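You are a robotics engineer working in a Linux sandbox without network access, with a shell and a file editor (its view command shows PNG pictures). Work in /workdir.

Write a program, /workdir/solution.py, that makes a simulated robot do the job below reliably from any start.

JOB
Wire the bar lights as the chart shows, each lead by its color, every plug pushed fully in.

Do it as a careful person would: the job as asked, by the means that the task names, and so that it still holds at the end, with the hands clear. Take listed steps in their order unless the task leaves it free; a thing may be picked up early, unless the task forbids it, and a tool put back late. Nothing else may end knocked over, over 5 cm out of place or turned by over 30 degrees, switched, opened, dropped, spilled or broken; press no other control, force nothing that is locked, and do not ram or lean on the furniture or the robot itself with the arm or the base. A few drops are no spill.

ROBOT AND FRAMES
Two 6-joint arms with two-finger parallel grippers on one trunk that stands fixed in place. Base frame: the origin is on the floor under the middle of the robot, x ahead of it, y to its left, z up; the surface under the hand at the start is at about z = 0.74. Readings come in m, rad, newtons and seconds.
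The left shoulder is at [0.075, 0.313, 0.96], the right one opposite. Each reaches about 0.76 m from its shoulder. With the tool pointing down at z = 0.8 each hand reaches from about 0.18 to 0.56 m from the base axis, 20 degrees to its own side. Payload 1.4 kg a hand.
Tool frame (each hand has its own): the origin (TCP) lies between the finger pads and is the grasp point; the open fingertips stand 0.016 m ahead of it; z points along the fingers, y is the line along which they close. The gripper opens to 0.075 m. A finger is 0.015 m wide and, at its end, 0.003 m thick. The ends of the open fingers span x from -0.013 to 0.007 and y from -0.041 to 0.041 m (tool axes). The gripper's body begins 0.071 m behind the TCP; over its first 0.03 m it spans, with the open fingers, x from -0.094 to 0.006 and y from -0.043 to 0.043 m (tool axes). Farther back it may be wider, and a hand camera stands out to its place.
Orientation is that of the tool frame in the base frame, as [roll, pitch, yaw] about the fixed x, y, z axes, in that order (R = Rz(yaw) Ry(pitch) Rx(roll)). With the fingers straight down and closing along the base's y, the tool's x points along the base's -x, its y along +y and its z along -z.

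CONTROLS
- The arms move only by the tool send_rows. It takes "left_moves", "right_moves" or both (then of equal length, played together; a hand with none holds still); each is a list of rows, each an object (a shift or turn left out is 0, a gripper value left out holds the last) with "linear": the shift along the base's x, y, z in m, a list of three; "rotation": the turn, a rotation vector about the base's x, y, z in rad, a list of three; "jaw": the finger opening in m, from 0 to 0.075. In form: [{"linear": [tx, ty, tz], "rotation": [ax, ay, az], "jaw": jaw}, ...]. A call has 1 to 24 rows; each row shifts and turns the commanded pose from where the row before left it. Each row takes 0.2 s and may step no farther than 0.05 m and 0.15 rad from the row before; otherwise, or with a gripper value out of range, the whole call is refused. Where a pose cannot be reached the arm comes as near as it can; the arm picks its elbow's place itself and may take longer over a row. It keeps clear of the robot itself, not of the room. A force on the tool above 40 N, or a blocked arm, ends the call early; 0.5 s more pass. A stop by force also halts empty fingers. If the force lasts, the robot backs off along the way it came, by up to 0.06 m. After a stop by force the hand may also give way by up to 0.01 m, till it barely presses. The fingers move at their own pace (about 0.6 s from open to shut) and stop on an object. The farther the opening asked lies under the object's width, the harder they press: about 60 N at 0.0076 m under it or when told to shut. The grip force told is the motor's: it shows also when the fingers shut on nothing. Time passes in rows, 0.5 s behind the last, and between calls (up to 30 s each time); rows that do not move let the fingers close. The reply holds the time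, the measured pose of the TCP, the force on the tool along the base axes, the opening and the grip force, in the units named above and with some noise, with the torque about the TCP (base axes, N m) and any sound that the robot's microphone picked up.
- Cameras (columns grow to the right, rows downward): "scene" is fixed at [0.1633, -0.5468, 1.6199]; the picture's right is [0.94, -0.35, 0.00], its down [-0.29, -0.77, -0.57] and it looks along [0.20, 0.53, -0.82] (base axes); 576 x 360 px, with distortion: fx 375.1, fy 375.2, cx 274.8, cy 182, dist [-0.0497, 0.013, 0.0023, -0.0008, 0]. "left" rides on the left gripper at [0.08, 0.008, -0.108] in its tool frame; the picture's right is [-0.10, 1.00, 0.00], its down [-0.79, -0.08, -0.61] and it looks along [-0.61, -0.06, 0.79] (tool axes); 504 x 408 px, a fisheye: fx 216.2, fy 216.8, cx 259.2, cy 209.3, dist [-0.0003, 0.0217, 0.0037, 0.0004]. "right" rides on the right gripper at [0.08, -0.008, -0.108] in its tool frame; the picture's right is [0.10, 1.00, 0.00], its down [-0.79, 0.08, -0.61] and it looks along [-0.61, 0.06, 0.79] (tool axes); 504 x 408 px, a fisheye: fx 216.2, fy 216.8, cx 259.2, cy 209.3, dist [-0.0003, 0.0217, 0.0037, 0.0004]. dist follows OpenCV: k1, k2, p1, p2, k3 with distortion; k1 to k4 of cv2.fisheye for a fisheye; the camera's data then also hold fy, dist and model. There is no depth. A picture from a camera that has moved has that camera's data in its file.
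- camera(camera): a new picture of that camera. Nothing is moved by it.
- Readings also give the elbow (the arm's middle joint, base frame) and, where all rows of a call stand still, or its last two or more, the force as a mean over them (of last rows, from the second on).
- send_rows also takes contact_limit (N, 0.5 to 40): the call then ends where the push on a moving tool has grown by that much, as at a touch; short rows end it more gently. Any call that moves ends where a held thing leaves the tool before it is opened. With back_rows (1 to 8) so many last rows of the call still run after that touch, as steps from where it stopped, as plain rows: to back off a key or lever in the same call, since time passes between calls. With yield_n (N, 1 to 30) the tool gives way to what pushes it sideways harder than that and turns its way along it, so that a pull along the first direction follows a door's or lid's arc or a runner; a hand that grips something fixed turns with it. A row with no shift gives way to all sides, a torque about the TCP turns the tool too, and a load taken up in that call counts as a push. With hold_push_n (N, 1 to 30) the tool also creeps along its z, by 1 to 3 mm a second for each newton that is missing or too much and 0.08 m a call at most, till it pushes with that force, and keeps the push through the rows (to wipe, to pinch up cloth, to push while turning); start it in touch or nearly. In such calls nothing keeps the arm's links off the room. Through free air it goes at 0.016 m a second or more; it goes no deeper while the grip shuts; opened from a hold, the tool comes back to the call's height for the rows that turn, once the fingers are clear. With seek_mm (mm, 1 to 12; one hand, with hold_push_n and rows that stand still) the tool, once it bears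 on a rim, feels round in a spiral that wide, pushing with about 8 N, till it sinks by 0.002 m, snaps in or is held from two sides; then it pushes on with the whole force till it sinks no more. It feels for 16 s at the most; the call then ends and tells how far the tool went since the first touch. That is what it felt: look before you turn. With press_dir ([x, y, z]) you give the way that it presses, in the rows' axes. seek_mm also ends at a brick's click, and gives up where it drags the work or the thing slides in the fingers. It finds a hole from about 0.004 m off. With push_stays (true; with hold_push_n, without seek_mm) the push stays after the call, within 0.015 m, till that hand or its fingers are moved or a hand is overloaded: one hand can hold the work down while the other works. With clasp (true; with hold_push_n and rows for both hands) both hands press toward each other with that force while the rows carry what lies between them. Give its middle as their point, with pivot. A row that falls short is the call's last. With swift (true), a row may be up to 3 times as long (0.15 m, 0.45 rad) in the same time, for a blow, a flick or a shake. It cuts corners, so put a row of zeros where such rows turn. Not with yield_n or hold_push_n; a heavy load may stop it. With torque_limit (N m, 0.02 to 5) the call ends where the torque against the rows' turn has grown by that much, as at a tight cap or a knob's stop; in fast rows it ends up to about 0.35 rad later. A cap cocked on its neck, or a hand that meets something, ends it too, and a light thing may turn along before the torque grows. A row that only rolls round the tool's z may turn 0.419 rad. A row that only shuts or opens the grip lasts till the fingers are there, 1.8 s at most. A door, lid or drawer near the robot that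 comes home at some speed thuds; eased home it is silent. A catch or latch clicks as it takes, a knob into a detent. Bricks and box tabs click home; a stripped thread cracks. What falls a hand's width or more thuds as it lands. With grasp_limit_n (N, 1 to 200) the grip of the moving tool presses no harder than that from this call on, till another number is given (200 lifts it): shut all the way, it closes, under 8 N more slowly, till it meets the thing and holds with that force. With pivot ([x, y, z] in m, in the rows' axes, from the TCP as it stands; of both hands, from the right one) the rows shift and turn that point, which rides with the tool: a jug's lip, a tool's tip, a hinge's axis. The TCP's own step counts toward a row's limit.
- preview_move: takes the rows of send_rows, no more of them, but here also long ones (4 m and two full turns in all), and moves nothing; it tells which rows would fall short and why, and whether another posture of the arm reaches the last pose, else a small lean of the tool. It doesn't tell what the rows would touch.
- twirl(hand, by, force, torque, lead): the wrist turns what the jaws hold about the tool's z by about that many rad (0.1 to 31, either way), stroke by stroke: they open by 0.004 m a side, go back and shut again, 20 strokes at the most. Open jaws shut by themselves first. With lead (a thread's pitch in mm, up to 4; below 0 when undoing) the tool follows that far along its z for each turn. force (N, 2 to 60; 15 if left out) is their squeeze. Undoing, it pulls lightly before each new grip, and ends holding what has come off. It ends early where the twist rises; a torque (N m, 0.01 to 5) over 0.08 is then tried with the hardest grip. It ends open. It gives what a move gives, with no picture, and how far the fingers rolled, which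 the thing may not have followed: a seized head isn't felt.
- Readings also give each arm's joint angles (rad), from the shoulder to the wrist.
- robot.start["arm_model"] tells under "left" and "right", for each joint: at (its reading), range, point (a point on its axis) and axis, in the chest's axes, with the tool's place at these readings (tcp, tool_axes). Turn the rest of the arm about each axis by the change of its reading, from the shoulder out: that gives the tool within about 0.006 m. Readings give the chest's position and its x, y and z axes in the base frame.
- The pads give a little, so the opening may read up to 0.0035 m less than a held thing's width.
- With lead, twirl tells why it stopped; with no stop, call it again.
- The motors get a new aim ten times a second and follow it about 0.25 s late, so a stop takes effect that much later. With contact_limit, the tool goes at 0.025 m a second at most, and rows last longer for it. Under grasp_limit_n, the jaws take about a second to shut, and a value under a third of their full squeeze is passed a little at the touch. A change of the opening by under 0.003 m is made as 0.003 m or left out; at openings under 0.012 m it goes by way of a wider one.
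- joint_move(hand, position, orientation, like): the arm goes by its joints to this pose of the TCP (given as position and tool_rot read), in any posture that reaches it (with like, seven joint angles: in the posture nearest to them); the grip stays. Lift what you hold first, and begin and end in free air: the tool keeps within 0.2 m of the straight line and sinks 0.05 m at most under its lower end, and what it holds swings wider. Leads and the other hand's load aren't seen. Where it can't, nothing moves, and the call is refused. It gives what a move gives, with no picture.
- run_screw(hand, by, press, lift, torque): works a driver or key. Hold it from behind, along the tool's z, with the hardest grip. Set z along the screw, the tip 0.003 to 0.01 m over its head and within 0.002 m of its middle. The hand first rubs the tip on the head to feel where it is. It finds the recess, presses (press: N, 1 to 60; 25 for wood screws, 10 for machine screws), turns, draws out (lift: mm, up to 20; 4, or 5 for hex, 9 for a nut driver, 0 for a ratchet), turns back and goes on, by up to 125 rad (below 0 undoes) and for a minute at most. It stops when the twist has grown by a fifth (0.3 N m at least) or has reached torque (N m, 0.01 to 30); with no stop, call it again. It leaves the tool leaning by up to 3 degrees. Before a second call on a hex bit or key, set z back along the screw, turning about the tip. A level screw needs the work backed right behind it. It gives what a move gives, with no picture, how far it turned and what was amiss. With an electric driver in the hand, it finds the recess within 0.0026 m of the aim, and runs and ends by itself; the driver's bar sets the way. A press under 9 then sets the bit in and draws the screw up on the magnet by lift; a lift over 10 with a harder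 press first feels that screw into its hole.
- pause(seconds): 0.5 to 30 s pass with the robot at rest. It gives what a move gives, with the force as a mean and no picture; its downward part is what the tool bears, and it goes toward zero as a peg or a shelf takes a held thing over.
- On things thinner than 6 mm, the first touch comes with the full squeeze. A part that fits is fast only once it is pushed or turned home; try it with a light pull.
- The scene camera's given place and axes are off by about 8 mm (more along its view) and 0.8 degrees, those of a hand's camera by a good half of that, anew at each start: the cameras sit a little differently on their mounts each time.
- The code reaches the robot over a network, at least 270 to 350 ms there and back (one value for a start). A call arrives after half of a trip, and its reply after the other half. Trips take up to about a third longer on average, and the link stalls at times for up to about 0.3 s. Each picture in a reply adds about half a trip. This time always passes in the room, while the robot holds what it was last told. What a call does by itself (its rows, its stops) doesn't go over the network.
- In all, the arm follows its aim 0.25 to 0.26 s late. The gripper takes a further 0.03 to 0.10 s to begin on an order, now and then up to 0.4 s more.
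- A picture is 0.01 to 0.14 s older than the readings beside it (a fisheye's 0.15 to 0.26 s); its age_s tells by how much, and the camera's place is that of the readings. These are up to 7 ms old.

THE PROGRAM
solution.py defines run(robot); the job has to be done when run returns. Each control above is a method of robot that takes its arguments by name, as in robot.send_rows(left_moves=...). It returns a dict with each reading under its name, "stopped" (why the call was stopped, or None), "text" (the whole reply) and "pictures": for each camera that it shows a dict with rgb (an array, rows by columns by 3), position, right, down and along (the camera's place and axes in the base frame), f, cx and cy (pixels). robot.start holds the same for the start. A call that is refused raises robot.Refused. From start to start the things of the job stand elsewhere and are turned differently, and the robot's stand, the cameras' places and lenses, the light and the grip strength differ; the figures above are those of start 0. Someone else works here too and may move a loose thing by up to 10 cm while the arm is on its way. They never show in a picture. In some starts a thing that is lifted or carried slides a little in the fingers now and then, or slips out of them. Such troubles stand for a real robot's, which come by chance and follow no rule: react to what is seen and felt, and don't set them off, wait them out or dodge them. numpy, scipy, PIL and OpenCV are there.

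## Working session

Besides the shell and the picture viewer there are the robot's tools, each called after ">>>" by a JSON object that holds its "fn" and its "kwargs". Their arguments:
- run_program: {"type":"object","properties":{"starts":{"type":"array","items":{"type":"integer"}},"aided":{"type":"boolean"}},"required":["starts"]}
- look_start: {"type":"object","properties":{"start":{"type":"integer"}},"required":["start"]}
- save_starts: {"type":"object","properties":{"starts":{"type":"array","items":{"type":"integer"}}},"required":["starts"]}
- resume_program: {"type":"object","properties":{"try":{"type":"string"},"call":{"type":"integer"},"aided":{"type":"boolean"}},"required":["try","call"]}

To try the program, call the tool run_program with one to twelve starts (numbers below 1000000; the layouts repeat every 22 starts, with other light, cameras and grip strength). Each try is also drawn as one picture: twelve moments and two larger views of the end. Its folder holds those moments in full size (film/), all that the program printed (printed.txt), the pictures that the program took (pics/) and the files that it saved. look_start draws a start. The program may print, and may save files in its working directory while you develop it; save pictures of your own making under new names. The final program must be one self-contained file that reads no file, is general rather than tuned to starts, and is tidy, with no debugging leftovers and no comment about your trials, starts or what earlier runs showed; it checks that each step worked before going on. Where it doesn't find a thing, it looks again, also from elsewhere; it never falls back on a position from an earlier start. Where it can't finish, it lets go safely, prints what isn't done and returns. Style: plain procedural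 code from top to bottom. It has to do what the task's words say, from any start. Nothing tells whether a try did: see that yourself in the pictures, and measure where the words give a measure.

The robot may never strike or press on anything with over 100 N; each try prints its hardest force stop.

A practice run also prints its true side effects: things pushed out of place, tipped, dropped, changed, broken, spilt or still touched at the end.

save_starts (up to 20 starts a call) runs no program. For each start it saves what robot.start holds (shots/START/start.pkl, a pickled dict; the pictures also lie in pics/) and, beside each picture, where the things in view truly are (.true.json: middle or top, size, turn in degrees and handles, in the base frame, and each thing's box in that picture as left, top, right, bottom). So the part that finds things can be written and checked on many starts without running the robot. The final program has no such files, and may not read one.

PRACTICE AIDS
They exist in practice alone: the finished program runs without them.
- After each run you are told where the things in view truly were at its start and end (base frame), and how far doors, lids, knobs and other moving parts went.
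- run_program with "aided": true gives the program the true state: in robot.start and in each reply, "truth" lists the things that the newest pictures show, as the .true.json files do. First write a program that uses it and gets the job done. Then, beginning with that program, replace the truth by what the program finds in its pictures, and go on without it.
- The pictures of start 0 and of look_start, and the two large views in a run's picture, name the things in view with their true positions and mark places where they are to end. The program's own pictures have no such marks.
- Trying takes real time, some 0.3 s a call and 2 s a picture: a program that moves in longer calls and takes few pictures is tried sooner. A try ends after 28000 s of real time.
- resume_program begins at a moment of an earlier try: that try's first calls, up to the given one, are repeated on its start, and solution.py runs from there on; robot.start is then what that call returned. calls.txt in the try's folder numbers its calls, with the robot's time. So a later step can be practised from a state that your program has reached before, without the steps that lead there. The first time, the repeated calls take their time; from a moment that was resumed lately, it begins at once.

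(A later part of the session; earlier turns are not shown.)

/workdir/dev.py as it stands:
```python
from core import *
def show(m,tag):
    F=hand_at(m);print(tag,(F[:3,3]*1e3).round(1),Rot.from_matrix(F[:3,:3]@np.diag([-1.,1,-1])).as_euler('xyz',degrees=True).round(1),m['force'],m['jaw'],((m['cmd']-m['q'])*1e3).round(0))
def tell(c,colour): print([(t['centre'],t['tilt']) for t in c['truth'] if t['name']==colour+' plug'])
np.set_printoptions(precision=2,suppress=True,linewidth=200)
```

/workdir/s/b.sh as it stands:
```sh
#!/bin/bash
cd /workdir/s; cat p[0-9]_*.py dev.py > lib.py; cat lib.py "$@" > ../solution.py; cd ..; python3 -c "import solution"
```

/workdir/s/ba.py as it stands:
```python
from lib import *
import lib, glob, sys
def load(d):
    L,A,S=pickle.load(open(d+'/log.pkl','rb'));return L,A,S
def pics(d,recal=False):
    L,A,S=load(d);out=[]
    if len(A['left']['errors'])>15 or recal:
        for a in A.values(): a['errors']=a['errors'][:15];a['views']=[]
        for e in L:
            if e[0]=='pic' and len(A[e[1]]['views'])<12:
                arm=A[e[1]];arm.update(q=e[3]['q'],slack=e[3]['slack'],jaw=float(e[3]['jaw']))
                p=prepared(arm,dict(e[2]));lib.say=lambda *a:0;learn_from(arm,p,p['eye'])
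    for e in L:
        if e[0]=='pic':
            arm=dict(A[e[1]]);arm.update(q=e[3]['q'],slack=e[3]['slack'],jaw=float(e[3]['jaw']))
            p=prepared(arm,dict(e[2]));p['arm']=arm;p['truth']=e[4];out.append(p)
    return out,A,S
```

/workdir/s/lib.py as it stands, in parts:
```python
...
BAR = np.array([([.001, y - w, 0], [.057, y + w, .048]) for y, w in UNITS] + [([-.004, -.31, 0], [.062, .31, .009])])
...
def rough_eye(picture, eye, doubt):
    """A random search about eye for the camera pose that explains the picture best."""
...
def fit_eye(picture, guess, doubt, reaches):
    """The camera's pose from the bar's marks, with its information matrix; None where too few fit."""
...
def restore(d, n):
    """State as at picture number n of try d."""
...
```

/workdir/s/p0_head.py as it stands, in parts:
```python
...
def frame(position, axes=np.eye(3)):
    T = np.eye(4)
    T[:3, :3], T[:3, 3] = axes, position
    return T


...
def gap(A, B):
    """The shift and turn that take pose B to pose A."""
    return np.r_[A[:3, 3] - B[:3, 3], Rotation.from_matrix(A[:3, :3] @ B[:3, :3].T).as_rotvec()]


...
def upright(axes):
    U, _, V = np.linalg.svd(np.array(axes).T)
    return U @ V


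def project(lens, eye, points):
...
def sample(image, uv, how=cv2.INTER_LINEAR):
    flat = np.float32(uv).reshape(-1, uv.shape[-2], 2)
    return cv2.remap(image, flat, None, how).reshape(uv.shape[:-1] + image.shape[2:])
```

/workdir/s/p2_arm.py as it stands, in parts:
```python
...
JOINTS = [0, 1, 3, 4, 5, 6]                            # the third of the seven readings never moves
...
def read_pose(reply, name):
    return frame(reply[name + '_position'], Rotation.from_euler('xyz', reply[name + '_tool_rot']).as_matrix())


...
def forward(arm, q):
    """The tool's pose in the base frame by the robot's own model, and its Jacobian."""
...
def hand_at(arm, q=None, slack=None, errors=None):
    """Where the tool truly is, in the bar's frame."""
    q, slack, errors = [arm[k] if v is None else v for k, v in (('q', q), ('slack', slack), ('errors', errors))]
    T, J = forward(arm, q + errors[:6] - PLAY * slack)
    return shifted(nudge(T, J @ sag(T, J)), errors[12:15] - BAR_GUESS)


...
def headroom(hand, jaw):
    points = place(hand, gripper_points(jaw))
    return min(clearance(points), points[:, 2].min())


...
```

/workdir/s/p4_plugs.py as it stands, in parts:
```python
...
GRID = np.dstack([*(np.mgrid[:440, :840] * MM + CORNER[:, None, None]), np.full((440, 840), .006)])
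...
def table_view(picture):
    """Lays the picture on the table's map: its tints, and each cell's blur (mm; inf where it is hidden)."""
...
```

View /workdir/v/a.png

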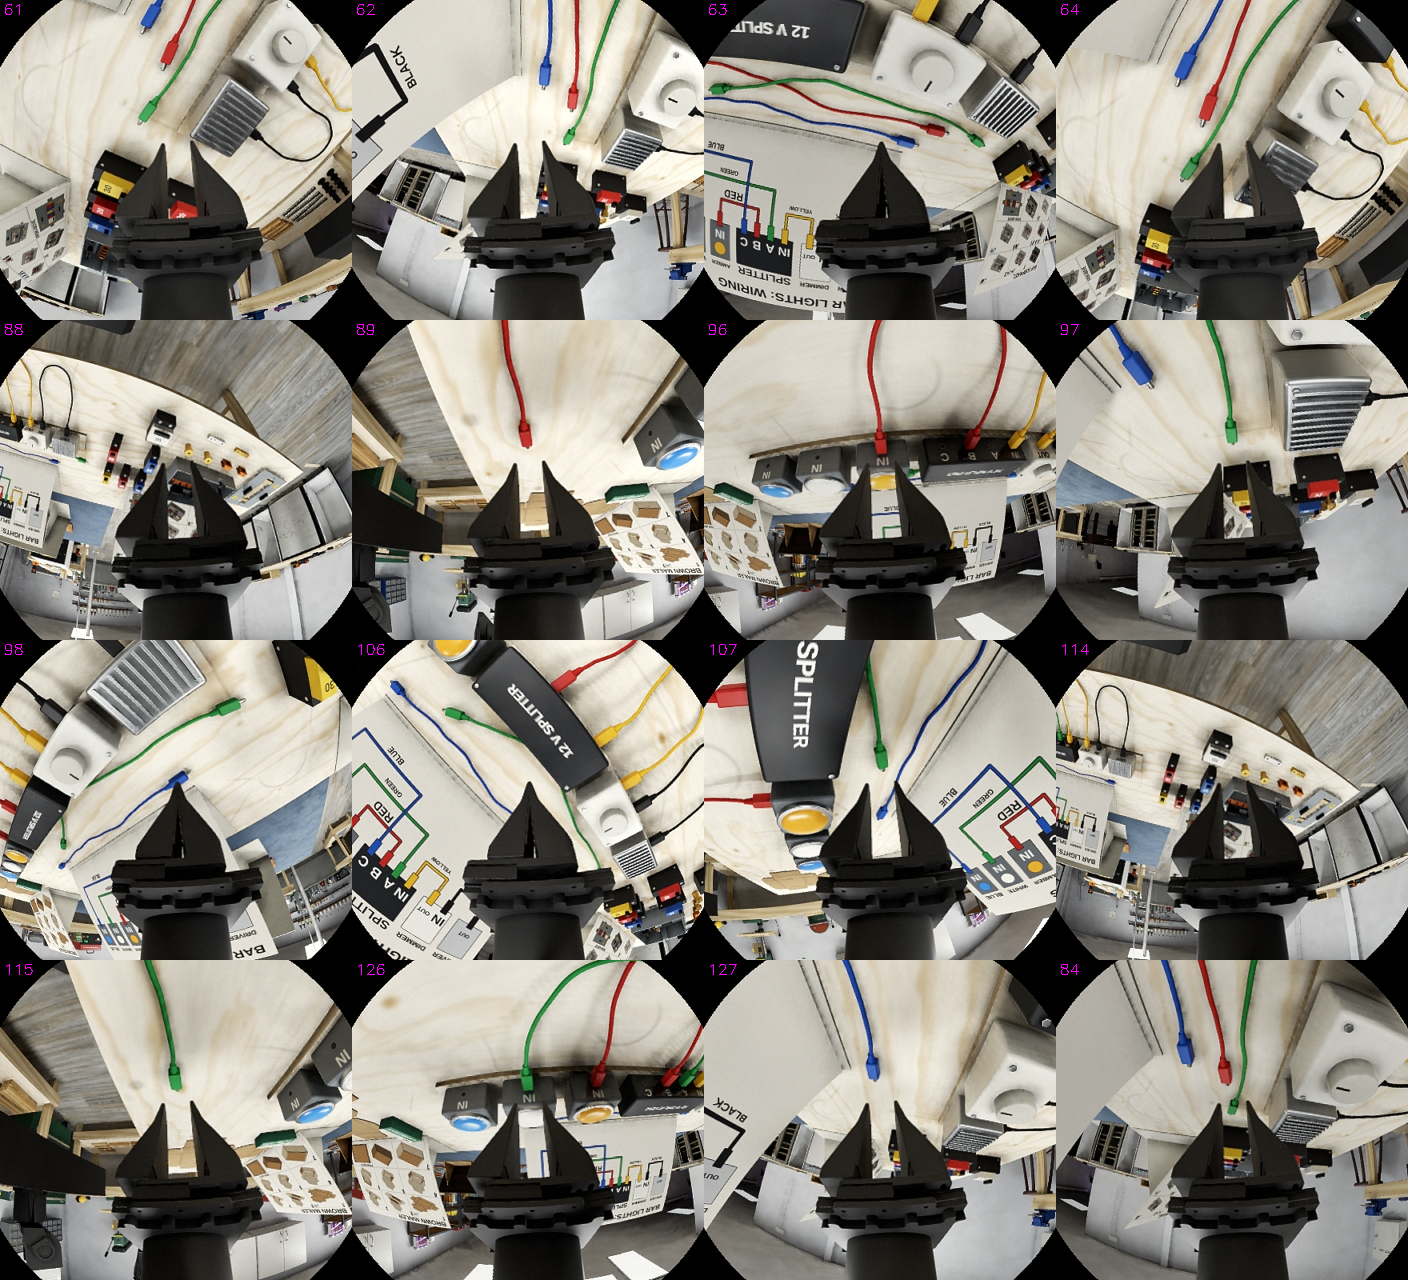

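```bash
cd /workdir/s; cat > t21.py <<'E'
from ba import *
P,A,S=pics('../runs/027_start0')
bar=np.array([.465,.08,.74])
for n in (61,62,63,64,65,70,76,84,98,99):
    p=P[n]
    tr=[(t['name'],(np.array(t.get('middle',t.get('top')))-bar)*1e3) for t in p['truth'] if 'plug' in t['name'] and t.get('middle',t.get('top'))[0]>.5]
    f=fit_eye(p,rough_eye(p,p['eye'],.5),np.array([.02] * 3 + [.06] * 3), (8, 4, 2.5))
    print(n,p['eye'][:3,3]*1e3,p['eye'][:3,2].round(2),p['arm']['q'],f and gap(f[0],p['eye'])*[1e3,1e3,1e3,57,57,57]);print('    ',tr)
ims=[]
for n in (61,62,63,64):
    p=P[n];table_view(p)
    im=sample(np.uint8(p['rgb']),project(p,p['eye'],GRID)).copy(); im[~np.isfinite(p['blur'])]//=2
    ims.append(cv2.resize(np.ascontiguousarray(im[::-1,::-1,::-1][10:240,40:340]),None,fx=2,fy=2))
cv2.imwrite('../v/a.png',np.vstack([np.hstack(ims[:2]),np.hstack(ims[2:])]))
E
python3 t21.py
```

```text
Traceback (most recent call last):
  File "/workdir/s/t21.py", line 6, in <module>
    tr=[(t['name'],(np.array(t.get('middle',t.get('top')))-bar)*1e3) for t in p['truth'] if 'plug' in t['name'] and t.get('middle',t.get('top'))[0]>.5]
                                                                                                                    ~~~~~~~~~~~~~~~~~~~~~~~~~~~~^^^
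TypeError: 'NoneType' object is not subscriptable
```

View /workdir/v/a.png

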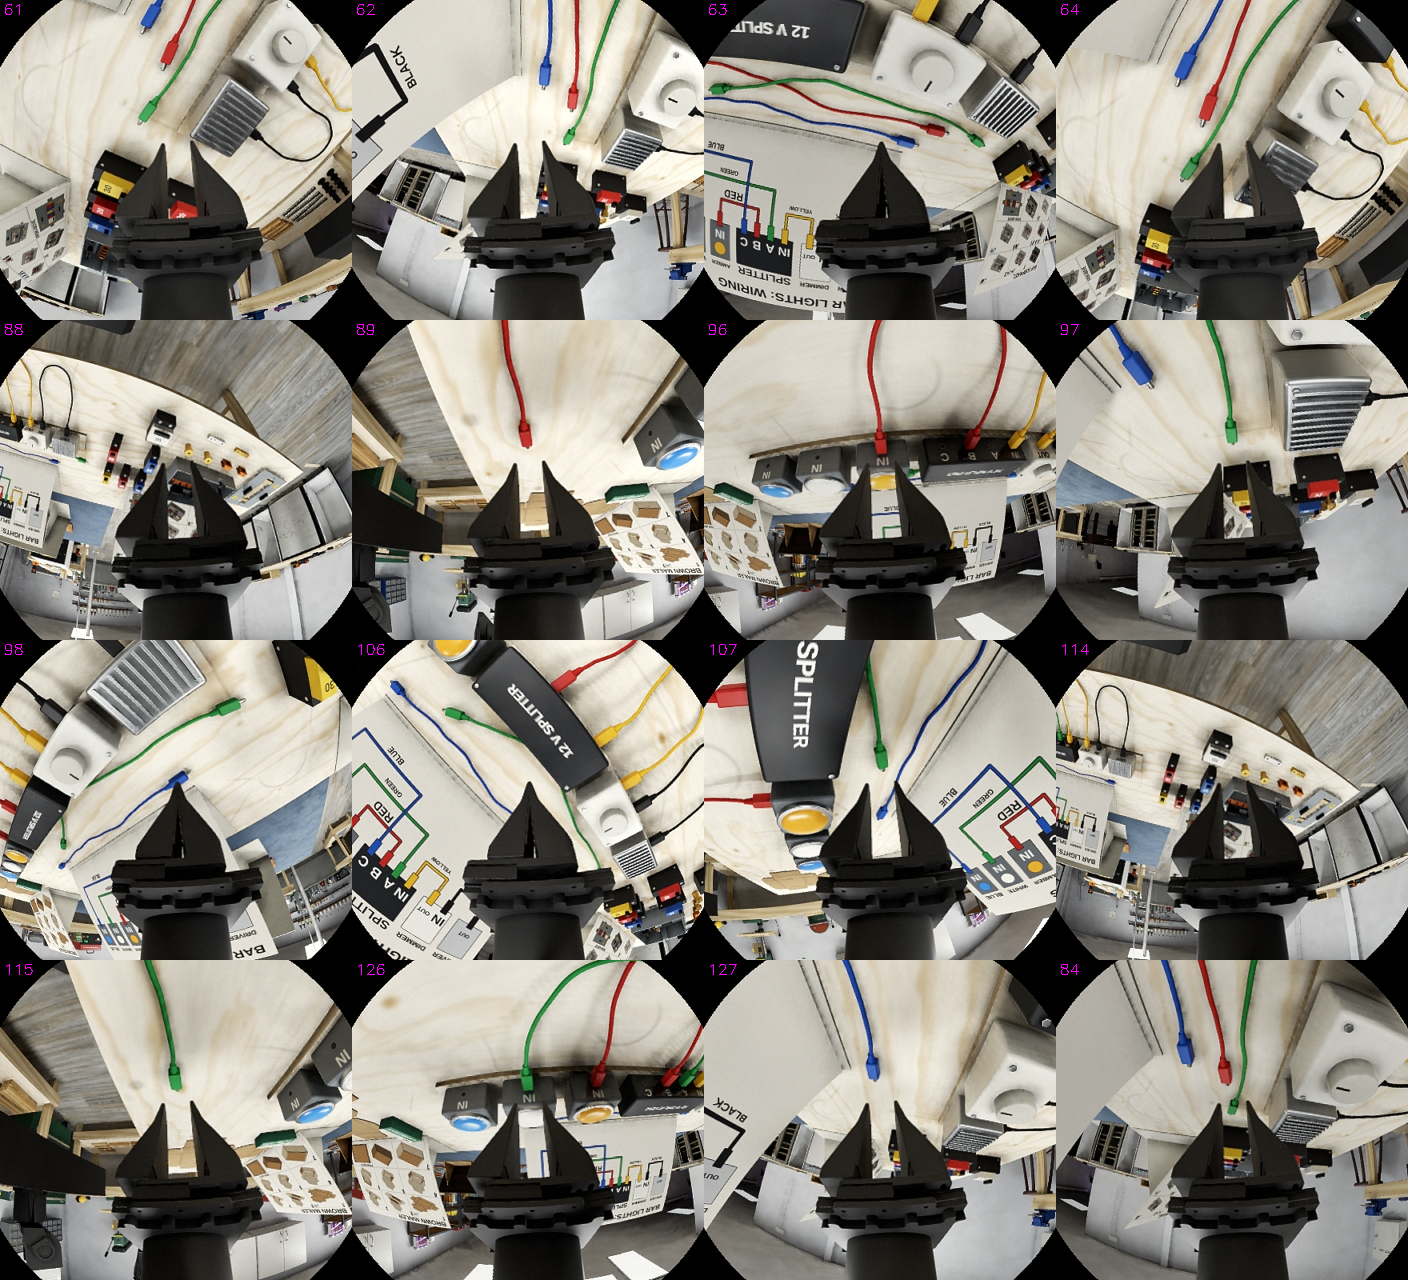

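```bash
cd /workdir/s; python3 - <<'E'
from ba import *
L,A,S=load('../runs/027_start0')
e=[e for e in L if e[0]=='pic'][61]
print([t for t in e[4] if 'plug' in t['name']][:2])
E
```

```text
[{'name': 'black plug', 'centre': [0.451, 0.335, 0.764], 'size': [0.012, 0.012, 0.046], 'yaw': 5.0, 'tilt': 93, 'foot_top_z': [0.757, 0.771]}, {'name': 'black plug', 'centre': [0.452, 0.258, 0.764], 'size': [0.012, 0.012, 0.046], 'yaw': -178.0, 'tilt': 92, 'foot_top_z': [0.757, 0.771]}]
```

```bash
cd /workdir/s; sed -i "s/t.get('middle',t.get('top'))/t['centre']/g" t21.py; python3 t21.py | sed 's/array//g; s/  */ /g'
```

```text
61 [114.4 226.7 206.6] [-0.3 0.5 -0.8] [-0.2 0.9 1. 1.2 1.6 1.9] None
 [('green plug', ([107., 303., 6.])), ('green plug', ([127., -78., 6.])), ('red plug', ([116., 228., 6.])), ('red plug', ([ 79., -149., 6.])), ('blue plug', ([154., 200., 6.])), ('blue plug', ([ 153., -183., 6.]))]
62 [111.2 97.4 127.8] [-0. 0.9 -0.5] [0.1 1.3 0.5 1.5 2. 1.7] None
 [('green plug', ([107., 303., 6.])), ('green plug', ([127., -78., 6.])), ('red plug', ([116., 228., 6.])), ('red plug', ([ 79., -149., 6.])), ('blue plug', ([154., 200., 6.])), ('blue plug', ([ 153., -183., 6.]))]
63 [ 21.1 102.4 179.4] [ 0.8 0.3 -0.6] [0.2 1.3 0.3 1.3 1.7 0.5] None
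 [('green plug', ([107., 303., 6.])), ('green plug', ([127., -78., 6.])), ('red plug', ([116., 228., 6.])), ('red plug', ([ 79., -149., 6.])), ('blue plug', ([154., 200., 6.])), ('blue plug', ([ 153., -183., 6.]))]
64 [156.2 197.3 230.9] [-0.1 0.5 -0.9] [-0.2 1.1 0.8 1.2 1.5 1.9] None
 [('green plug', ([107., 303., 6.])), ('green plug', ([127., -78., 6.])), ('red plug', ([116., 228., 6.])), ('red plug', ([ 79., -149., 6.])), ('blue plug', ([154., 200., 6.])), ('blue plug', ([ 153., -183., 6.]))]
65 [ 5.6 350.1 135.4] [ 0.3 -0.9 -0.4] [-0.1 0.6 1.8 0.3 1.2 -1.4] None
 [('green plug', ([107., 303., 6.])), ('green plug', ([127., -78., 6.])), ('red plug', ([116., 228., 6.])), ('red plug', ([ 79., -149., 6.])), ('blue plug', ([154., 200., 6.])), ('blue plug', ([ 153., -183., 6.]))]
70 [124. 220.2 210. ] [-0.2 0.4 -0.9] [-0.2 1. 1. 1.2 1.5 1.9] None
 [('green plug', ([107., 303., 6.])), ('green plug', ([127., -78., 6.])), ('red plug', ([116., 228., 6.])), ('red plug', ([ 79., -149., 6.])), ('blue plug', ([154., 200., 6.])), ('blue plug', ([ 153., -183., 6.]))]
76 [ 31.2 152.3 180.7] [ 0.6 0.5 -0.7] [-0.1 0.9 1.3 0.7 1.5 1.1] None
 [('green plug', ([107., 303., 6.])), ('green plug', ([127., -78., 6.])), ('red plug', ([116., 228., 6.])), ('red plug', ([ 79., -149., 6.])), ('blue plug', ([154., 200., 6.])), ('blue plug', ([ 153., -183., 6.]))]
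84 [102.7 87.4 119.2] [ 0. 0.9 -0.4] [0.1 1.1 0.9 1.2 2.2 1.8] None
 [('green plug', ([107., 303., 6.])), ('green plug', ([127., -78., 6.])), ('red plug', ([116., 228., 6.])), ('red plug', ([ 79., -149., 6.])), ('blue plug', ([154., 200., 6.])), ('blue plug', ([ 153., -183., 6.]))]
98 [ 29.8 264.5 180.1] [ 0.6 -0.4 -0.7] [ 0.1 1.3 0.3 1.4 1.6 -0.6] None
 [('green plug', ([107., 304., 6.])), ('green plug', ([111., -65., 6.])), ('blue plug', ([154., 200., 6.])), ('blue plug', ([ 153., -183., 6.]))]
99 [ 29.8 264.5 180.1] [ 0.6 -0.4 -0.7] [ 0.1 1.3 0.3 1.4 1.6 -0.6] None
 [('green plug', ([107., 304., 6.])), ('green plug', ([111., -65., 6.])), ('blue plug', ([154., 200., 6.])), ('blue plug', ([ 153., -183., 6.]))]
```

View /workdir/v/a.png

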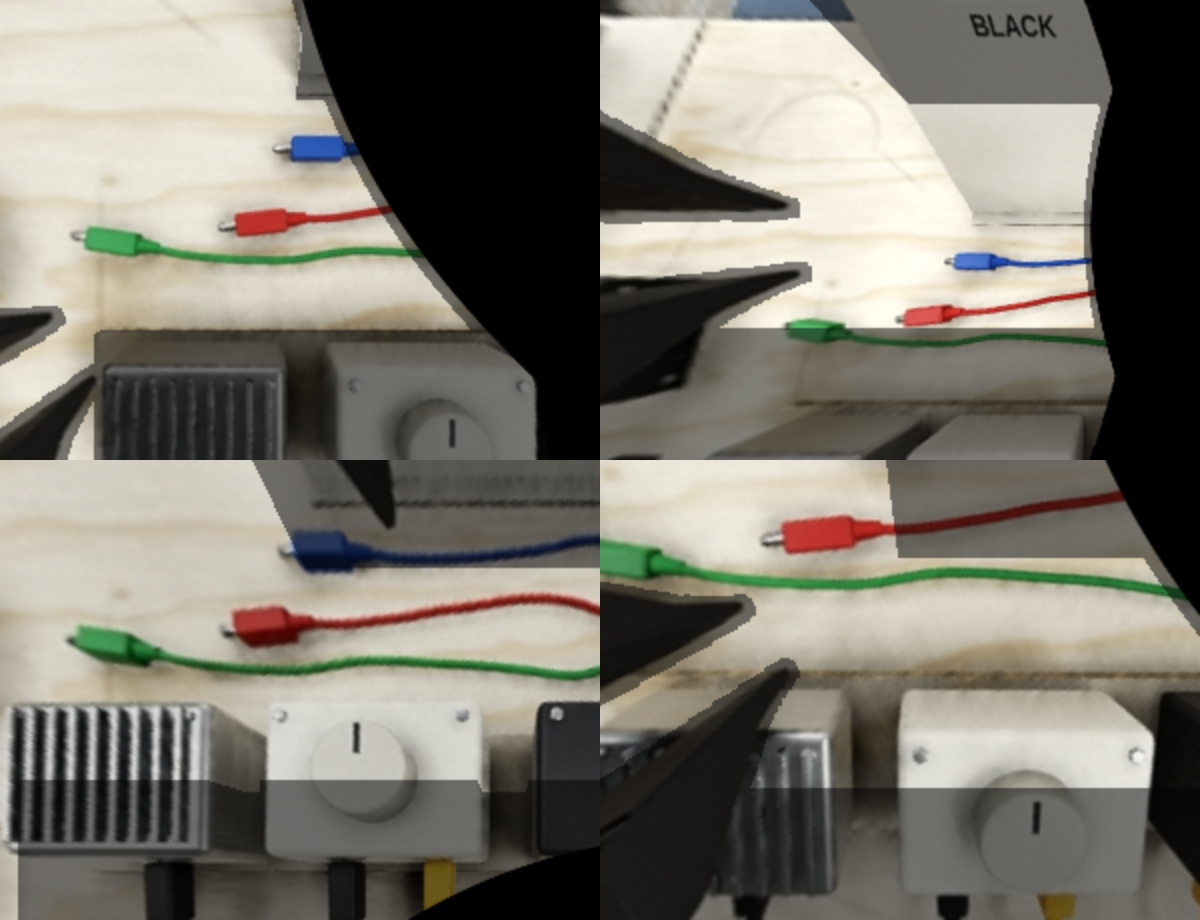

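```bash
cd /workdir/s; cat > t22.py <<'E'
from ba import *
d=sys.argv[1]
L,A,S=load('../runs/'+d)
np.set_printoptions(precision=2,suppress=True)
n=-1;last=None;prev=None
for e in L:
    if e[0]=='move': prev=last;last=e
    if e[0]=='pic':
        n+=1; arm=A[e[1]]
        T=forward(arm,e[3]['q'])[0]@arm['mount']
        d=(np.array(e[2]['position'])-T[:3,3])*1e3
        jr=np.array(last[2][e[1]+'_joint angles'])
        if np.linalg.norm(d)>1.5 or abs(jr[JOINTS]-e[3]['q']).max()>.02 or n in (61,62,63,64): print(n,e[1],'moved',d,'q',e[3]['q'],'read',jr,'cmd-q',e[3]['command']-e[3]['q'], last[2]['time']-prev[2]['time'])
E
python3 t22.py 027_start0
```

```text
22 right moved [-0.53  1.37  0.96] q [ 0.69  0.72  1.35  0.7   1.67 -0.46] read [ 0.69  0.72  0.    1.35  0.7   1.67 -0.46] cmd-q [ 0.    0.02 -0.01  0.01 -0.01 -0.01] 5.299999999999997
28 left moved [ 0.02 -1.62 -0.8 ] q [ 0.26  0.86  1.06  1.32  1.81 -0.72] read [ 0.26  0.86  0.    1.06  1.32  1.81 -0.72] cmd-q [ 0.    0.02 -0.01 -0.01  0.01 -0.01] 4.299999999999983
60 left moved [-1.12 -1.07  0.43] q [0.15 0.32 2.2  0.11 1.69 0.08] read [0.15 0.33 0.   2.2  0.11 1.69 0.08] cmd-q [ 0.   -0.02  0.01  0.01  0.01  0.01] 2.3999999999999773
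61 left moved [-1.32  0.39 -0.29] q [-0.21  0.95  1.04  1.24  1.61  1.91] read [-0.21  0.95  0.    1.04  1.24  1.61  1.92] cmd-q [-0.    0.02 -0.01  0.01 -0.01  0.  ] 7.100000000000023
62 left moved [ 3.35 -0.    1.71] q [0.08 1.31 0.46 1.46 2.04 1.71] read [0.08 1.31 0.   0.46 1.46 2.04 1.71] cmd-q [ 0.    0.01 -0.01 -0.01  0.01 -0.  ] 3.7999999999999545
63 left moved [-0.29  0.51 -0.21] q [0.16 1.32 0.3  1.32 1.74 0.53] read [0.16 1.3  0.   0.34 1.29 1.74 0.53] cmd-q [0. 0. 0. 0. 0. 0.] 4.900000000000034
64 left moved [-4.44  4.76 -8.04] q [-0.15  1.07  0.81  1.17  1.48  1.95] read [-0.15  1.07  0.    0.81  1.17  1.48  1.95] cmd-q [-0.   -0.01  0.01  0.01  0.01  0.  ] 6.599999999999966
67 left moved [-1.5   0.63 -0.16] q [-0.21  0.96  1.02  1.23  1.62  1.93] read [-0.21  0.96  0.    1.03  1.23  1.62  1.93] cmd-q [-0.   -0.02  0.01 -0.01 -0.01  0.  ] 3.8000000000000114
70 left moved [-7.33 -0.09 -8.73] q [-0.21  0.98  1.04  1.15  1.46  1.92] read [-0.21  0.98  0.    1.04  1.15  1.46  1.92] cmd-q [-0.   -0.02  0.01  0.01  0.01  0.  ] 6.100000000000023
73 left moved [-1.77  0.52 -0.25] q [-0.16  0.98  0.99  1.26  1.62  1.98] read [-0.16  0.97  0.    1.    1.25  1.62  1.98] cmd-q [-0.   -0.02  0.01  0.01 -0.01  0.  ] 4.899999999999977
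74 left moved [-1.44  0.92  0.11] q [-0.21  0.96  1.02  1.23  1.61  1.93] read [-0.21  0.95  0.    1.02  1.23  1.61  1.93] cmd-q [-0.   -0.02  0.01 -0.01 -0.01 -0.  ] 3.900000000000091
76 left moved [-1.38  0.76 -0.85] q [-0.09  0.89  1.27  0.7   1.46  1.08] read [-0.09  0.89  0.    1.27  0.7   1.46  1.08] cmd-q [-0.   -0.02  0.01 -0.01 -0.01 -0.  ] 4.399999999999977
77 left moved [-2.28  1.46  0.35] q [-0.09  0.89  1.27  0.7   1.46  1.08] read [-0.09  0.89  0.    1.27  0.7   1.46  1.08] cmd-q [-0.   -0.02  0.01 -0.01 -0.01 -0.  ] 4.399999999999977
79 left moved [-1.15  1.06  0.27] q [-0.21  0.96  1.03  1.23  1.63  1.93] read [-0.21  0.96  0.    1.03  1.23  1.62  1.93] cmd-q [-0.   -0.02  0.01  0.01 -0.01  0.  ] 4.7999999999999545
80 left moved [ 2.28 -0.45  3.57] q [0.08 1.29 0.49 1.45 2.03 1.71] read [0.08 1.29 0.   0.5  1.45 2.03 1.71] cmd-q [ 0.    0.01 -0.01  0.01  0.01 -0.  ] 3.7999999999999545
81 left moved [0.62 0.24 1.81] q [0.32 1.05 0.81 1.44 1.54 1.94] read [0.32 1.05 0.   0.81 1.45 1.54 1.94] cmd-q [ 0.    0.01  0.01 -0.01 -0.01  0.  ] 4.7000000000000455
98 left moved [-4.01  0.04 -9.84] q [ 0.07  1.35  0.28  1.37  1.64 -0.55] read [ 0.07  1.34  0.    0.3   1.35  1.64 -0.55] cmd-q [ 0.    0.01 -0.01  0.01 -0.01 -0.01] 6.100000000000023
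99 left moved [ -3.31  -0.16 -10.24] q [ 0.07  1.35  0.28  1.37  1.64 -0.55] read [ 0.07  1.34  0.    0.3   1.35  1.64 -0.55] cmd-q [ 0.    0.01 -0.01  0.01 -0.01 -0.01] 6.100000000000023
100 left moved [ -3.31  -0.16 -10.14] q [ 0.07  1.35  0.28  1.37  1.64 -0.55] read [ 0.07  1.34  0.    0.3   1.35  1.64 -0.55] cmd-q [ 0.    0.01 -0.01  0.01 -0.01 -0.01] 6.100000000000023
101 left moved [-6.81  1.45 -9.37] q [ 0.43  1.16  0.71  0.71  1.17 -0.96] read [ 0.43  1.16  0.    0.7   0.72  1.17 -0.96] cmd-q [ 0.   -0.01  0.01 -0.01 -0.01 -0.01] 7.399999999999977
107 left moved [ 0.38 -1.19  1.3 ] q [ 0.55  1.21  0.68  0.87  1.57 -0.7 ] read [ 0.55  1.21  0.    0.68  0.87  1.57 -0.7 ] cmd-q [ 0.    0.01  0.01 -0.01  0.01 -0.01] 7.5
108 left moved [0.62 0.08 4.82] q [0.41 1.28 0.53 1.03 1.69 1.85] read [0.41 1.27 0.   0.54 1.02 1.69 1.85] cmd-q [-0.    0.01  0.01 -0.01  0.01  0.  ] 1.3000000000000682
109 left moved [0.62 0.18 4.72] q [0.41 1.28 0.53 1.03 1.69 1.85] read [0.41 1.27 0.   0.54 1.02 1.69 1.85] cmd-q [-0.    0.01  0.01 -0.01  0.01  0.  ] 1.3000000000000682
127 left moved [-0.1  -0.16  1.68] q [0.17 1.15 0.78 1.13 2.18 1.7 ] read [0.17 1.15 0.   0.78 1.13 2.18 1.7 ] cmd-q [-0.    0.01  0.01 -0.01  0.01  0.  ] 6.600000000000023
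132 right moved [-1.65 -0.83 -0.36] q [0.37 0.33 2.21 0.68 2.1  1.84] read [0.37 0.33 0.   2.21 0.68 2.09 1.84] cmd-q [ 0.   -0.02  0.01 -0.01  0.01  0.  ] 3.2999999999999545
```

```bash
cd /workdir/s; cat > t23.py <<'E'
from ba import *
P,A,S=pics('../runs/027_start0')
L,_,_=load('../runs/027_start0')
bar=np.array([.465,.08,.74])
np.set_printoptions(precision=3,suppress=True)
print(A['left']['errors'])
for n in (60,61,62,63,64,70,76,84,98,99):
    p=P[n]
    raw=frame(np.array(p['position'])-bar,upright([p['right'],p['down'],p['along']]))
    print(n,(gap(p['eye'],raw)*[1e3,1e3,1e3,57,57,57]).round(1),p['age_s'],p['arm']['force'] if 0 else '', (hand_at(p['arm'])[:3,3]*1e3).round(), round(headroom(hand_at(p['arm']),.02)*1e3))
n=-1
for e in L:
    if e[0]=='pic': n+=1
    if e[0]=='move' and 59<n<66: print(n,e[2]['time'],e[2]['left_contact_force'],e[2]['left_moment'],e[2]['left_elbow'],e[2]['stopped'])
E
python3 t23.py
```

```text
[-0.012  0.008 -0.003 -0.089 -0.047  0.04  -0.001 -0.002 -0.01  -0.001 -0.003  0.002  0.016 -0.074  0.009]
60 [-7.1 -2.3  9.9 -4.2 -4.2  1.2] 0.166  [-32. 178.  87.] 28
61 [ 1.4 14.5 17.9 -1.5 -4.7  2.7] 0.167  [ 72. 295.  90.] 26
62 [ 1.5  3.8 11.1 -2.9 -3.7  3. ] 0.153  [109. 219.  55.] 37
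63 [-3.7 -1.3  6.  -3.5 -4.   2.4] 0.16  [126. 141.  93.] 35
64 [-0.1 10.7 26.8 -3.1 -5.5  1.7] 0.183  [140. 255. 102.] 58
70 [ 4.5 16.5 26.5 -1.8 -6.4  2.6] 0.154  [ 92. 272.  82.] 29
76 [-3.5  6.5 16.3 -2.6 -4.2  1.8] 0.183  [107. 211.  76.] 43
84 [ 5.3  1.1 13.6 -3.4 -5.   2.8] 0.161  [105. 216.  59.] 33
98 [-8.4  1.9  8.7 -3.5 -7.2  2.6] 0.164  [118. 218.  80.] 30
99 [-9.1  2.1  9.1 -3.4 -6.8  2.6] 0.157  [118. 218.  80.] 30
60 474.6 [-0.8, -0.5, -0.6] [0.01, -0.02, -0.05] [0.289, 0.349, 1.1138] None
61 478.4 [-1.7, 0.2, -0.3] [-0.04, 0.03, 0.03] [0.334, 0.2781, 1.0279] None
62 483.3 [3.8, -0.2, -1.0] [0.02, 0.03, 0.02] [0.331, 0.2549, 1.0311] None
63 489.9 [-3.2, -7.1, 1.5] [0.3, 0.23, -0.05] [0.3091, 0.338, 1.0861] None
64 496.9 [3.6, 0.8, 0.5] [0.04, 0.07, 0.09] [0.2209, 0.3118, 1.183] None
64 499.3 [-0.9, 0.8, 1.1] [0.04, 0.04, 0.05] [0.2288, 0.3111, 1.1781] None
65 507.2 [-5.0, -1.0, 0.3] [-0.01, -0.04, -0.02] [0.2708, 0.337, 1.1381] None
65 509.7 [-1.9, -0.8, 1.7] [-0.02, 0.02, -0.06] [0.2909, 0.3491, 1.1111] None
```

```bash
cd /workdir/s; cat > t24.py <<'E'
from ba import *
P,A,S=pics('../runs/027_start0')
bar=np.array([.465,.08,.74])
ims=[]
for n in (61,62,63,64,98,84):
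    p=P[n];im=np.ascontiguousarray(np.uint8(p['rgb'])[...,::-1])
    print(n,p['f'],p['cx'],p['cy'])
    for low,high in BAR:
        c=np.array(list(product(*zip(low,high))))
        for i in range(8):
            for j in range(i):
                if bin(i^j).count('1')==1: cv2.polylines(im,[np.int32(project(p,p['eye'],np.linspace(c[i],c[j],20)))],False,(255,0,255),1)
    for t in p['truth']:
        if 'plug' in t['name']: cv2.circle(im,tuple(np.int32(project(p,p['eye'],np.array(t['centre'])-bar))),3,(0,255,255),-1)
    ims.append(im)
cv2.imwrite('../v/a.png',np.vstack([np.hstack(ims[:3]),np.hstack(ims[3:])]))
E
python3 t24.py
```

```text
61 216.2 259.2 209.3
62 216.2 259.2 209.3
63 216.2 259.2 209.3
64 216.2 259.2 209.3
98 216.2 259.2 209.3
84 216.2 259.2 209.3
```

View /workdir/v/a.png

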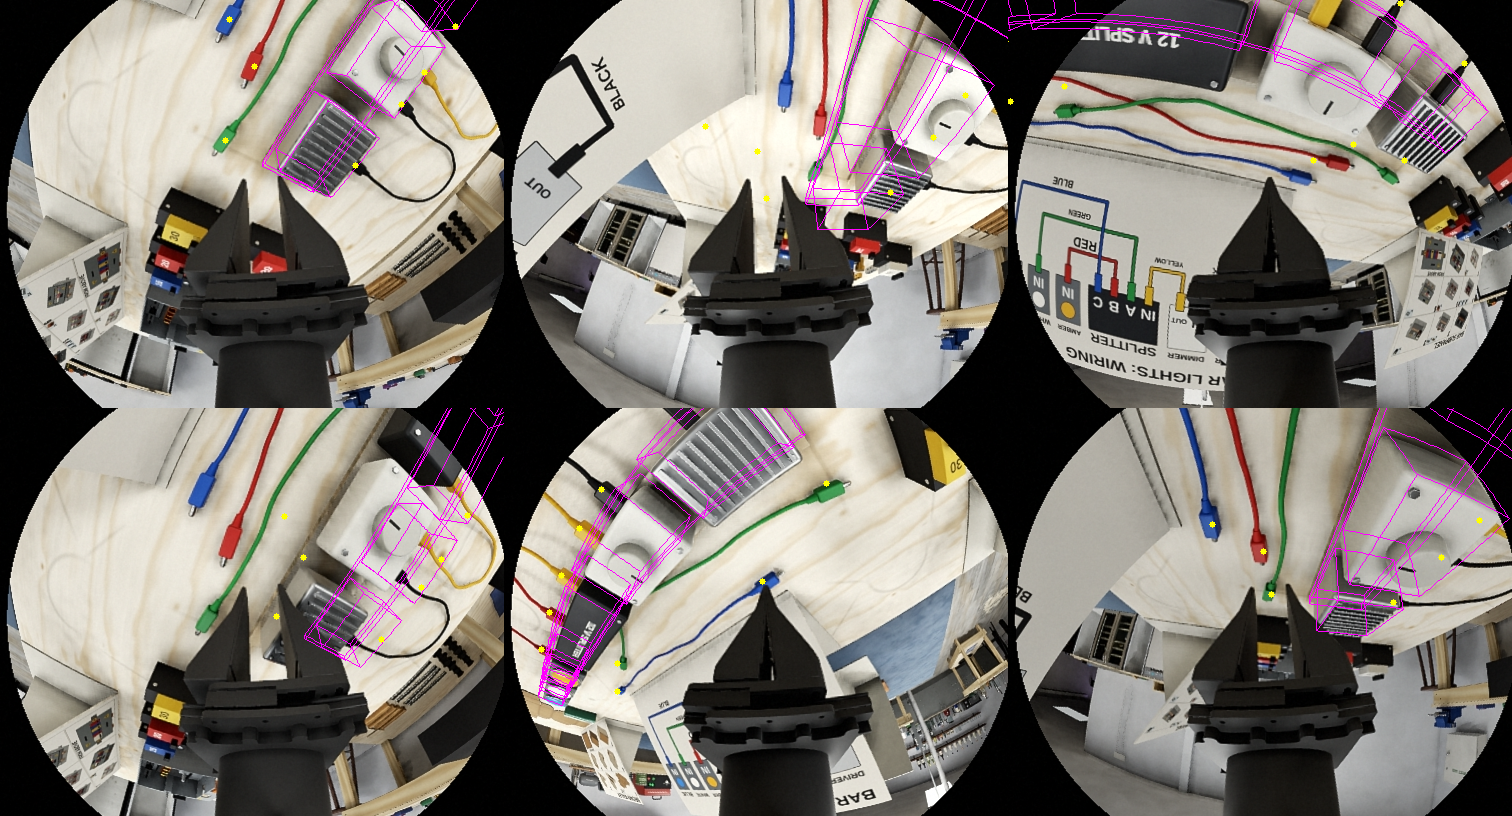

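```bash
cd /workdir/s; sed -i 's/for n in (61,62,63,64,98,84)/for n in map(int,sys.argv[1:])/' t24.py; python3 t24.py 98 99 100 101 103 104; sed -n '205,225p' ../runs/027_start0/calls.txt | cut -c1-200; ls ../runs/027_start0/pics | sed -n '190,206p'
```

```text
98 216.2 259.2 209.3
99 216.2 259.2 209.3
100 216.2 259.2 209.3
101 216.2 259.2 209.3
103 216.2 259.2 209.3
104 216.2 259.2 209.3
205 467.9 s camera
206 474.6 s send_rows
207 475.0 s camera
208 478.4 s send_rows
209 478.8 s camera
210 483.3 s send_rows
211 483.7 s camera
212 489.9 s send_rows
213 490.2 s camera
214 496.9 s send_rows
215 499.3 s send_rows
216 499.7 s camera
217 507.2 s send_rows
218 509.7 s send_rows
219 510.0 s camera
220 513.5 s send_rows
221 513.9 s camera
222 517.2 s send_rows
223 517.6 s camera
224 522.0 s send_rows
225 522.4 s camera
333_left.png
334_left.json
334_left.png
336_left.json
336_left.png
345_left.json
345_left.png
355_left.json
355_left.png
356_left.json
356_left.png
359_left.json
359_left.png
361_left.json
361_left.png
362_left.json
362_left.png
```

View /workdir/v/a.png

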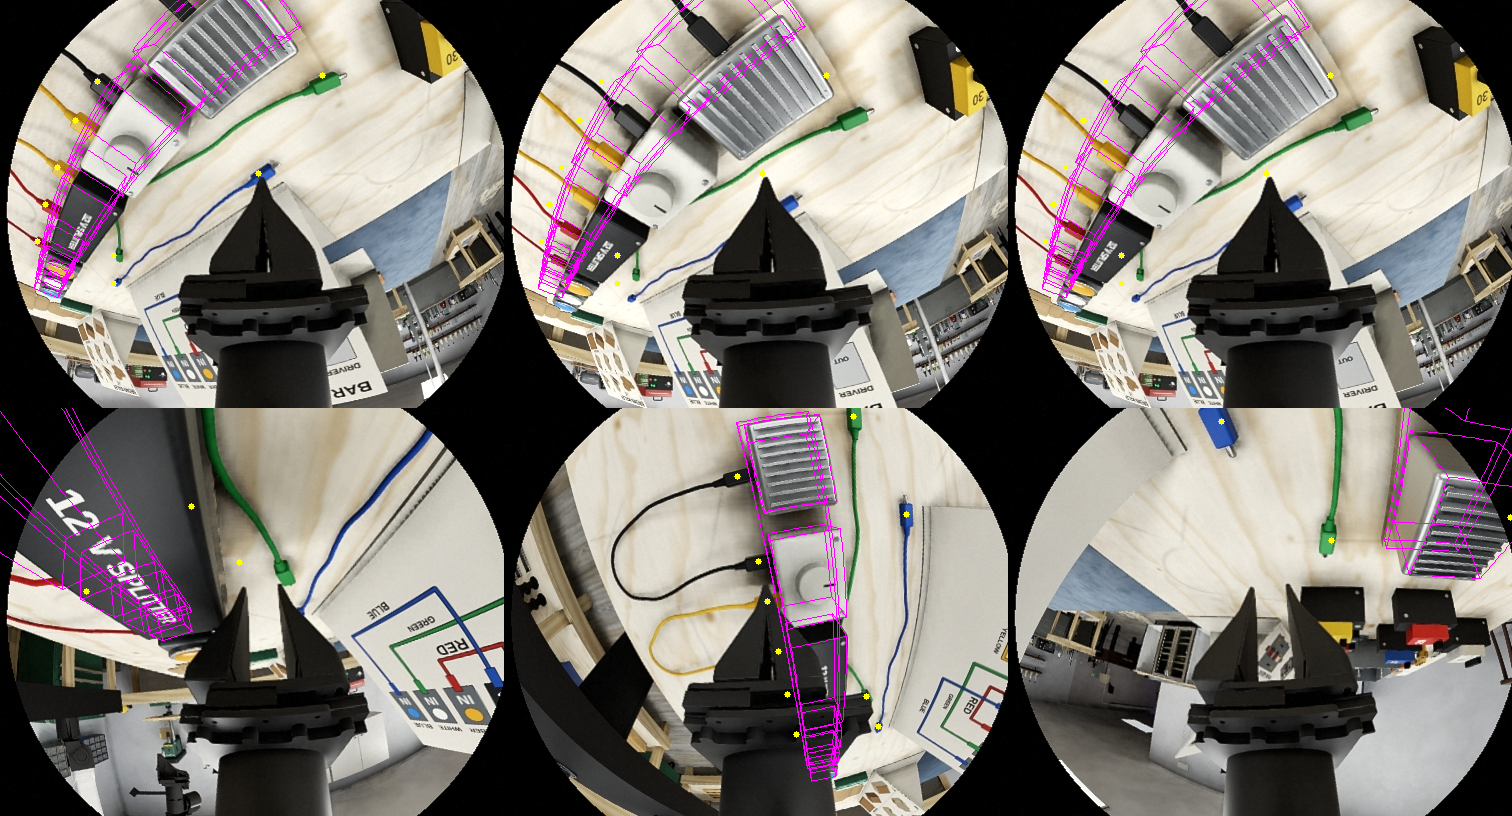

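```bash
cd /workdir/s; cat > e8.py <<'E'
def job(robot):
    arm=restore('027_start0',62)
    np.set_printoptions(precision=3,suppress=True)
    r=robot.start
    print(r['time'],r['left_position'],r['left_joint angles'])
    ims=[]
    for k in range(4):
        r=robot.camera(camera='left')
        print(r['time'],r['left_position'],r['left_joint angles'],r['pictures']['left']['age_s'])
        ims.append(np.uint8(r['pictures']['left']['rgb'])[...,::-1])
    cv2.imwrite('seq.png',np.hstack(ims))
    print(r['text'])
E
./b.sh e8.py; cd ..; ls runs | tail -3; sed -n 1,3p runs/027_start0/calls.txt
```

```text
026_start0
027_start0
027_start12
1 2.5 s send_rows
2 6.7 s send_rows
3 7.0 s camera
```

>>> {"fn": "resume_program", "kwargs": {"try": "027_start0", "call": 208, "aided": true}}

```text
start 0: the program ran to its end; ended at 479 s after 1 calls; force stops 0; side effects: none; picture: runs/028_start0/film.png
truly, at the start (base frame, m): black lead middle [0.344, 0.192, 0.743]; black plug middle [0.345, 0.384, 0.746], turned -31.0 degrees; black plug middle [0.343, 0.001, 0.746], turned -9.0 degrees; yellow lead middle [0.41, 0.105, 0.743]; yellow plug middle [0.4, 0.296, 0.746], turned -36.0 degrees; yellow plug middle [0.421, -0.087, 0.746], turned -55.0 degrees; green lead middle [0.568, 0.192, 0.744]; green plug middle [0.572, 0.383, 0.746], turned -104.0 degrees; green plug middle [0.592, 0.002, 0.746], turned -80.0 degrees; red lead middle [0.577, 0.119, 0.743]; red plug middle [0.581, 0.308, 0.746], turned -172.0 degrees; red plug middle [0.544, -0.069, 0.746], turned 7.0 degrees; blue lead middle [0.618, 0.089, 0.743]; blue plug middle [0.619, 0.28, 0.746], turned 13.0 degrees; blue plug middle [0.618, -0.103, 0.746], turned 11.0 degrees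; brown mailer left front ear middle [0.327, -0.493, 0.741], turned to -0.0 degrees (shut 90.0, open 0.0)
truly, at the end (base frame, m): black lead middle [0.35, 0.29, 0.75]; black plug middle [0.451, 0.335, 0.764], turned 5.0 degrees; black plug middle [0.452, 0.258, 0.764], turned -178.0 degrees; yellow lead middle [0.35, 0.177, 0.751]; yellow plug middle [0.452, 0.218, 0.765], turned 21.0 degrees; yellow plug middle [0.452, 0.156, 0.764], turned 167.0 degrees; green lead middle [0.568, 0.192, 0.744]; green plug middle [0.572, 0.383, 0.746], turned -104.0 degrees; green plug middle [0.592, 0.002, 0.746], turned -80.0 degrees; red lead middle [0.577, 0.119, 0.743]; red plug middle [0.581, 0.308, 0.746], turned -172.0 degrees; red plug middle [0.544, -0.069, 0.746], turned 7.0 degrees; blue lead middle [0.618, 0.089, 0.743]; blue plug middle [0.619, 0.28, 0.746], turned 13.0 degrees; blue plug middle [0.618, -0.103, 0.746], turned 11.0 degrees; yellow breaker middle [0.57, 0.48, 0.774], turned -90.0 degrees
truly, parts that move: brown mailer left front ear turns from 90 (shut) to 0 (open) degrees: -0 at the start, -0 to -0 on the way, -0 at the end
478.4 [0.5722, 0.2949, 0.7964] [0.082, 1.309, 0.0, 0.463, 1.463, 2.042, 1.71]
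Traceback (most recent call last):
  File "solution.py", line 1240, in run
    try: job(robot)
         ~~~^^^^^^^
  File "solution.py", line 1262, in job
    print(r['time'],r['left_position'],r['left_joint angles'],r['pictures']['left']['age_s'])
          ~^^^^^^^^
KeyError: 'time'

seated 4 takes 0 pushes 0
```

```bash
cd /workdir/s; cat > e8.py <<'E'
def job(robot):
    arm=restore('027_start0',62)
    np.set_printoptions(precision=3,suppress=True)
    r=robot.start
    print(r['time'],r['left_position'],r['left_joint angles'],(read_pose(r,'left')@arm['mount'])[:3,3])
    ims=[]
    for k in range(4):
        r=robot.camera(camera='left')
        p=r['pictures']['left']
        print(p['position'],p['along'],p['age_s'])
        ims.append(np.uint8(r['pictures']['left']['rgb'])[...,::-1])
    cv2.imwrite('seq.png',np.hstack(ims))
    print(list(r),list(p),r['text'][:300])
    r=robot.pause(seconds=.5)
    print(r['time'],r['left_position'],r['left_joint angles'])
E
./b.sh e8.py
```

```text
(no output)
```

>>> {"fn": "resume_program", "kwargs": {"try": "027_start0", "call": 208, "aided": true}}

```text
start 0: the program ran to its end; ended at 482 s after 5 calls; force stops 0; side effects: none; picture: runs/029_start0/film.png
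truly, at the start (base frame, m): black lead middle [0.344, 0.192, 0.743]; black plug middle [0.345, 0.384, 0.746], turned -31.0 degrees; black plug middle [0.343, 0.001, 0.746], turned -9.0 degrees; yellow lead middle [0.41, 0.105, 0.743]; yellow plug middle [0.4, 0.296, 0.746], turned -36.0 degrees; yellow plug middle [0.421, -0.087, 0.746], turned -55.0 degrees; green lead middle [0.568, 0.192, 0.744]; green plug middle [0.572, 0.383, 0.746], turned -104.0 degrees; green plug middle [0.592, 0.002, 0.746], turned -80.0 degrees; red lead middle [0.577, 0.119, 0.743]; red plug middle [0.581, 0.308, 0.746], turned -172.0 degrees; red plug middle [0.544, -0.069, 0.746], turned 7.0 degrees; blue lead middle [0.618, 0.089, 0.743]; blue plug middle [0.619, 0.28, 0.746], turned 13.0 degrees; blue plug middle [0.618, -0.103, 0.746], turned 11.0 degrees; brown mailer left front ear middle [0.327, -0.493, 0.741], turned to -0.0 degrees (shut 90.0, open 0.0)
truly, at the end (base frame, m): black lead middle [0.35, 0.29, 0.75]; black plug middle [0.451, 0.335, 0.764], turned 5.0 degrees; black plug middle [0.452, 0.258, 0.764], turned -178.0 degrees; yellow lead middle [0.35, 0.177, 0.751]; yellow plug middle [0.452, 0.218, 0.765], turned 21.0 degrees; yellow plug middle [0.452, 0.156, 0.764], turned 167.0 degrees; green lead middle [0.568, 0.192, 0.744]; green plug middle [0.572, 0.383, 0.746], turned -104.0 degrees; green plug middle [0.592, 0.002, 0.746], turned -80.0 degrees; red lead middle [0.577, 0.119, 0.743]; red plug middle [0.581, 0.308, 0.746], turned -172.0 degrees; red plug middle [0.544, -0.069, 0.746], turned 7.0 degrees; blue lead middle [0.618, 0.089, 0.743]; blue plug middle [0.619, 0.28, 0.746], turned 13.0 degrees; blue plug middle [0.618, -0.103, 0.746],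 turned 11.0 degrees; yellow breaker middle [0.57, 0.48, 0.774], turned -90.0 degrees
truly, parts that move: brown mailer left front ear turns from 90 (shut) to 0 (open) degrees: -0 at the start, -0 to -0 on the way, -0 at the end
478.4 [0.5722, 0.2949, 0.7964] [0.082, 1.309, 0.0, 0.463, 1.463, 2.042, 1.71] [0.571 0.174 0.854]
[0.575 0.173 0.857] [ 0.018  0.906 -0.422] 0.159
[0.579 0.173 0.86 ] [ 0.028  0.905 -0.423] 0.163
[0.579 0.173 0.861] [ 0.029  0.905 -0.424] 0.171
[0.577 0.173 0.858] [ 0.025  0.906 -0.423] 0.179
['stopped', 'text', 'taken', 'truth', 'pictures'] ['position', 'right', 'down', 'along', 'f', 'cx', 'cy', 'fy', 'dist', 'model', 'age_s', 'rgb'] taken
481.9 [0.5812, 0.294, 0.7991] [0.082, 1.297, 0.0, 0.475, 1.421, 2.042, 1.71]
seated 4 takes 0 pushes 0
```

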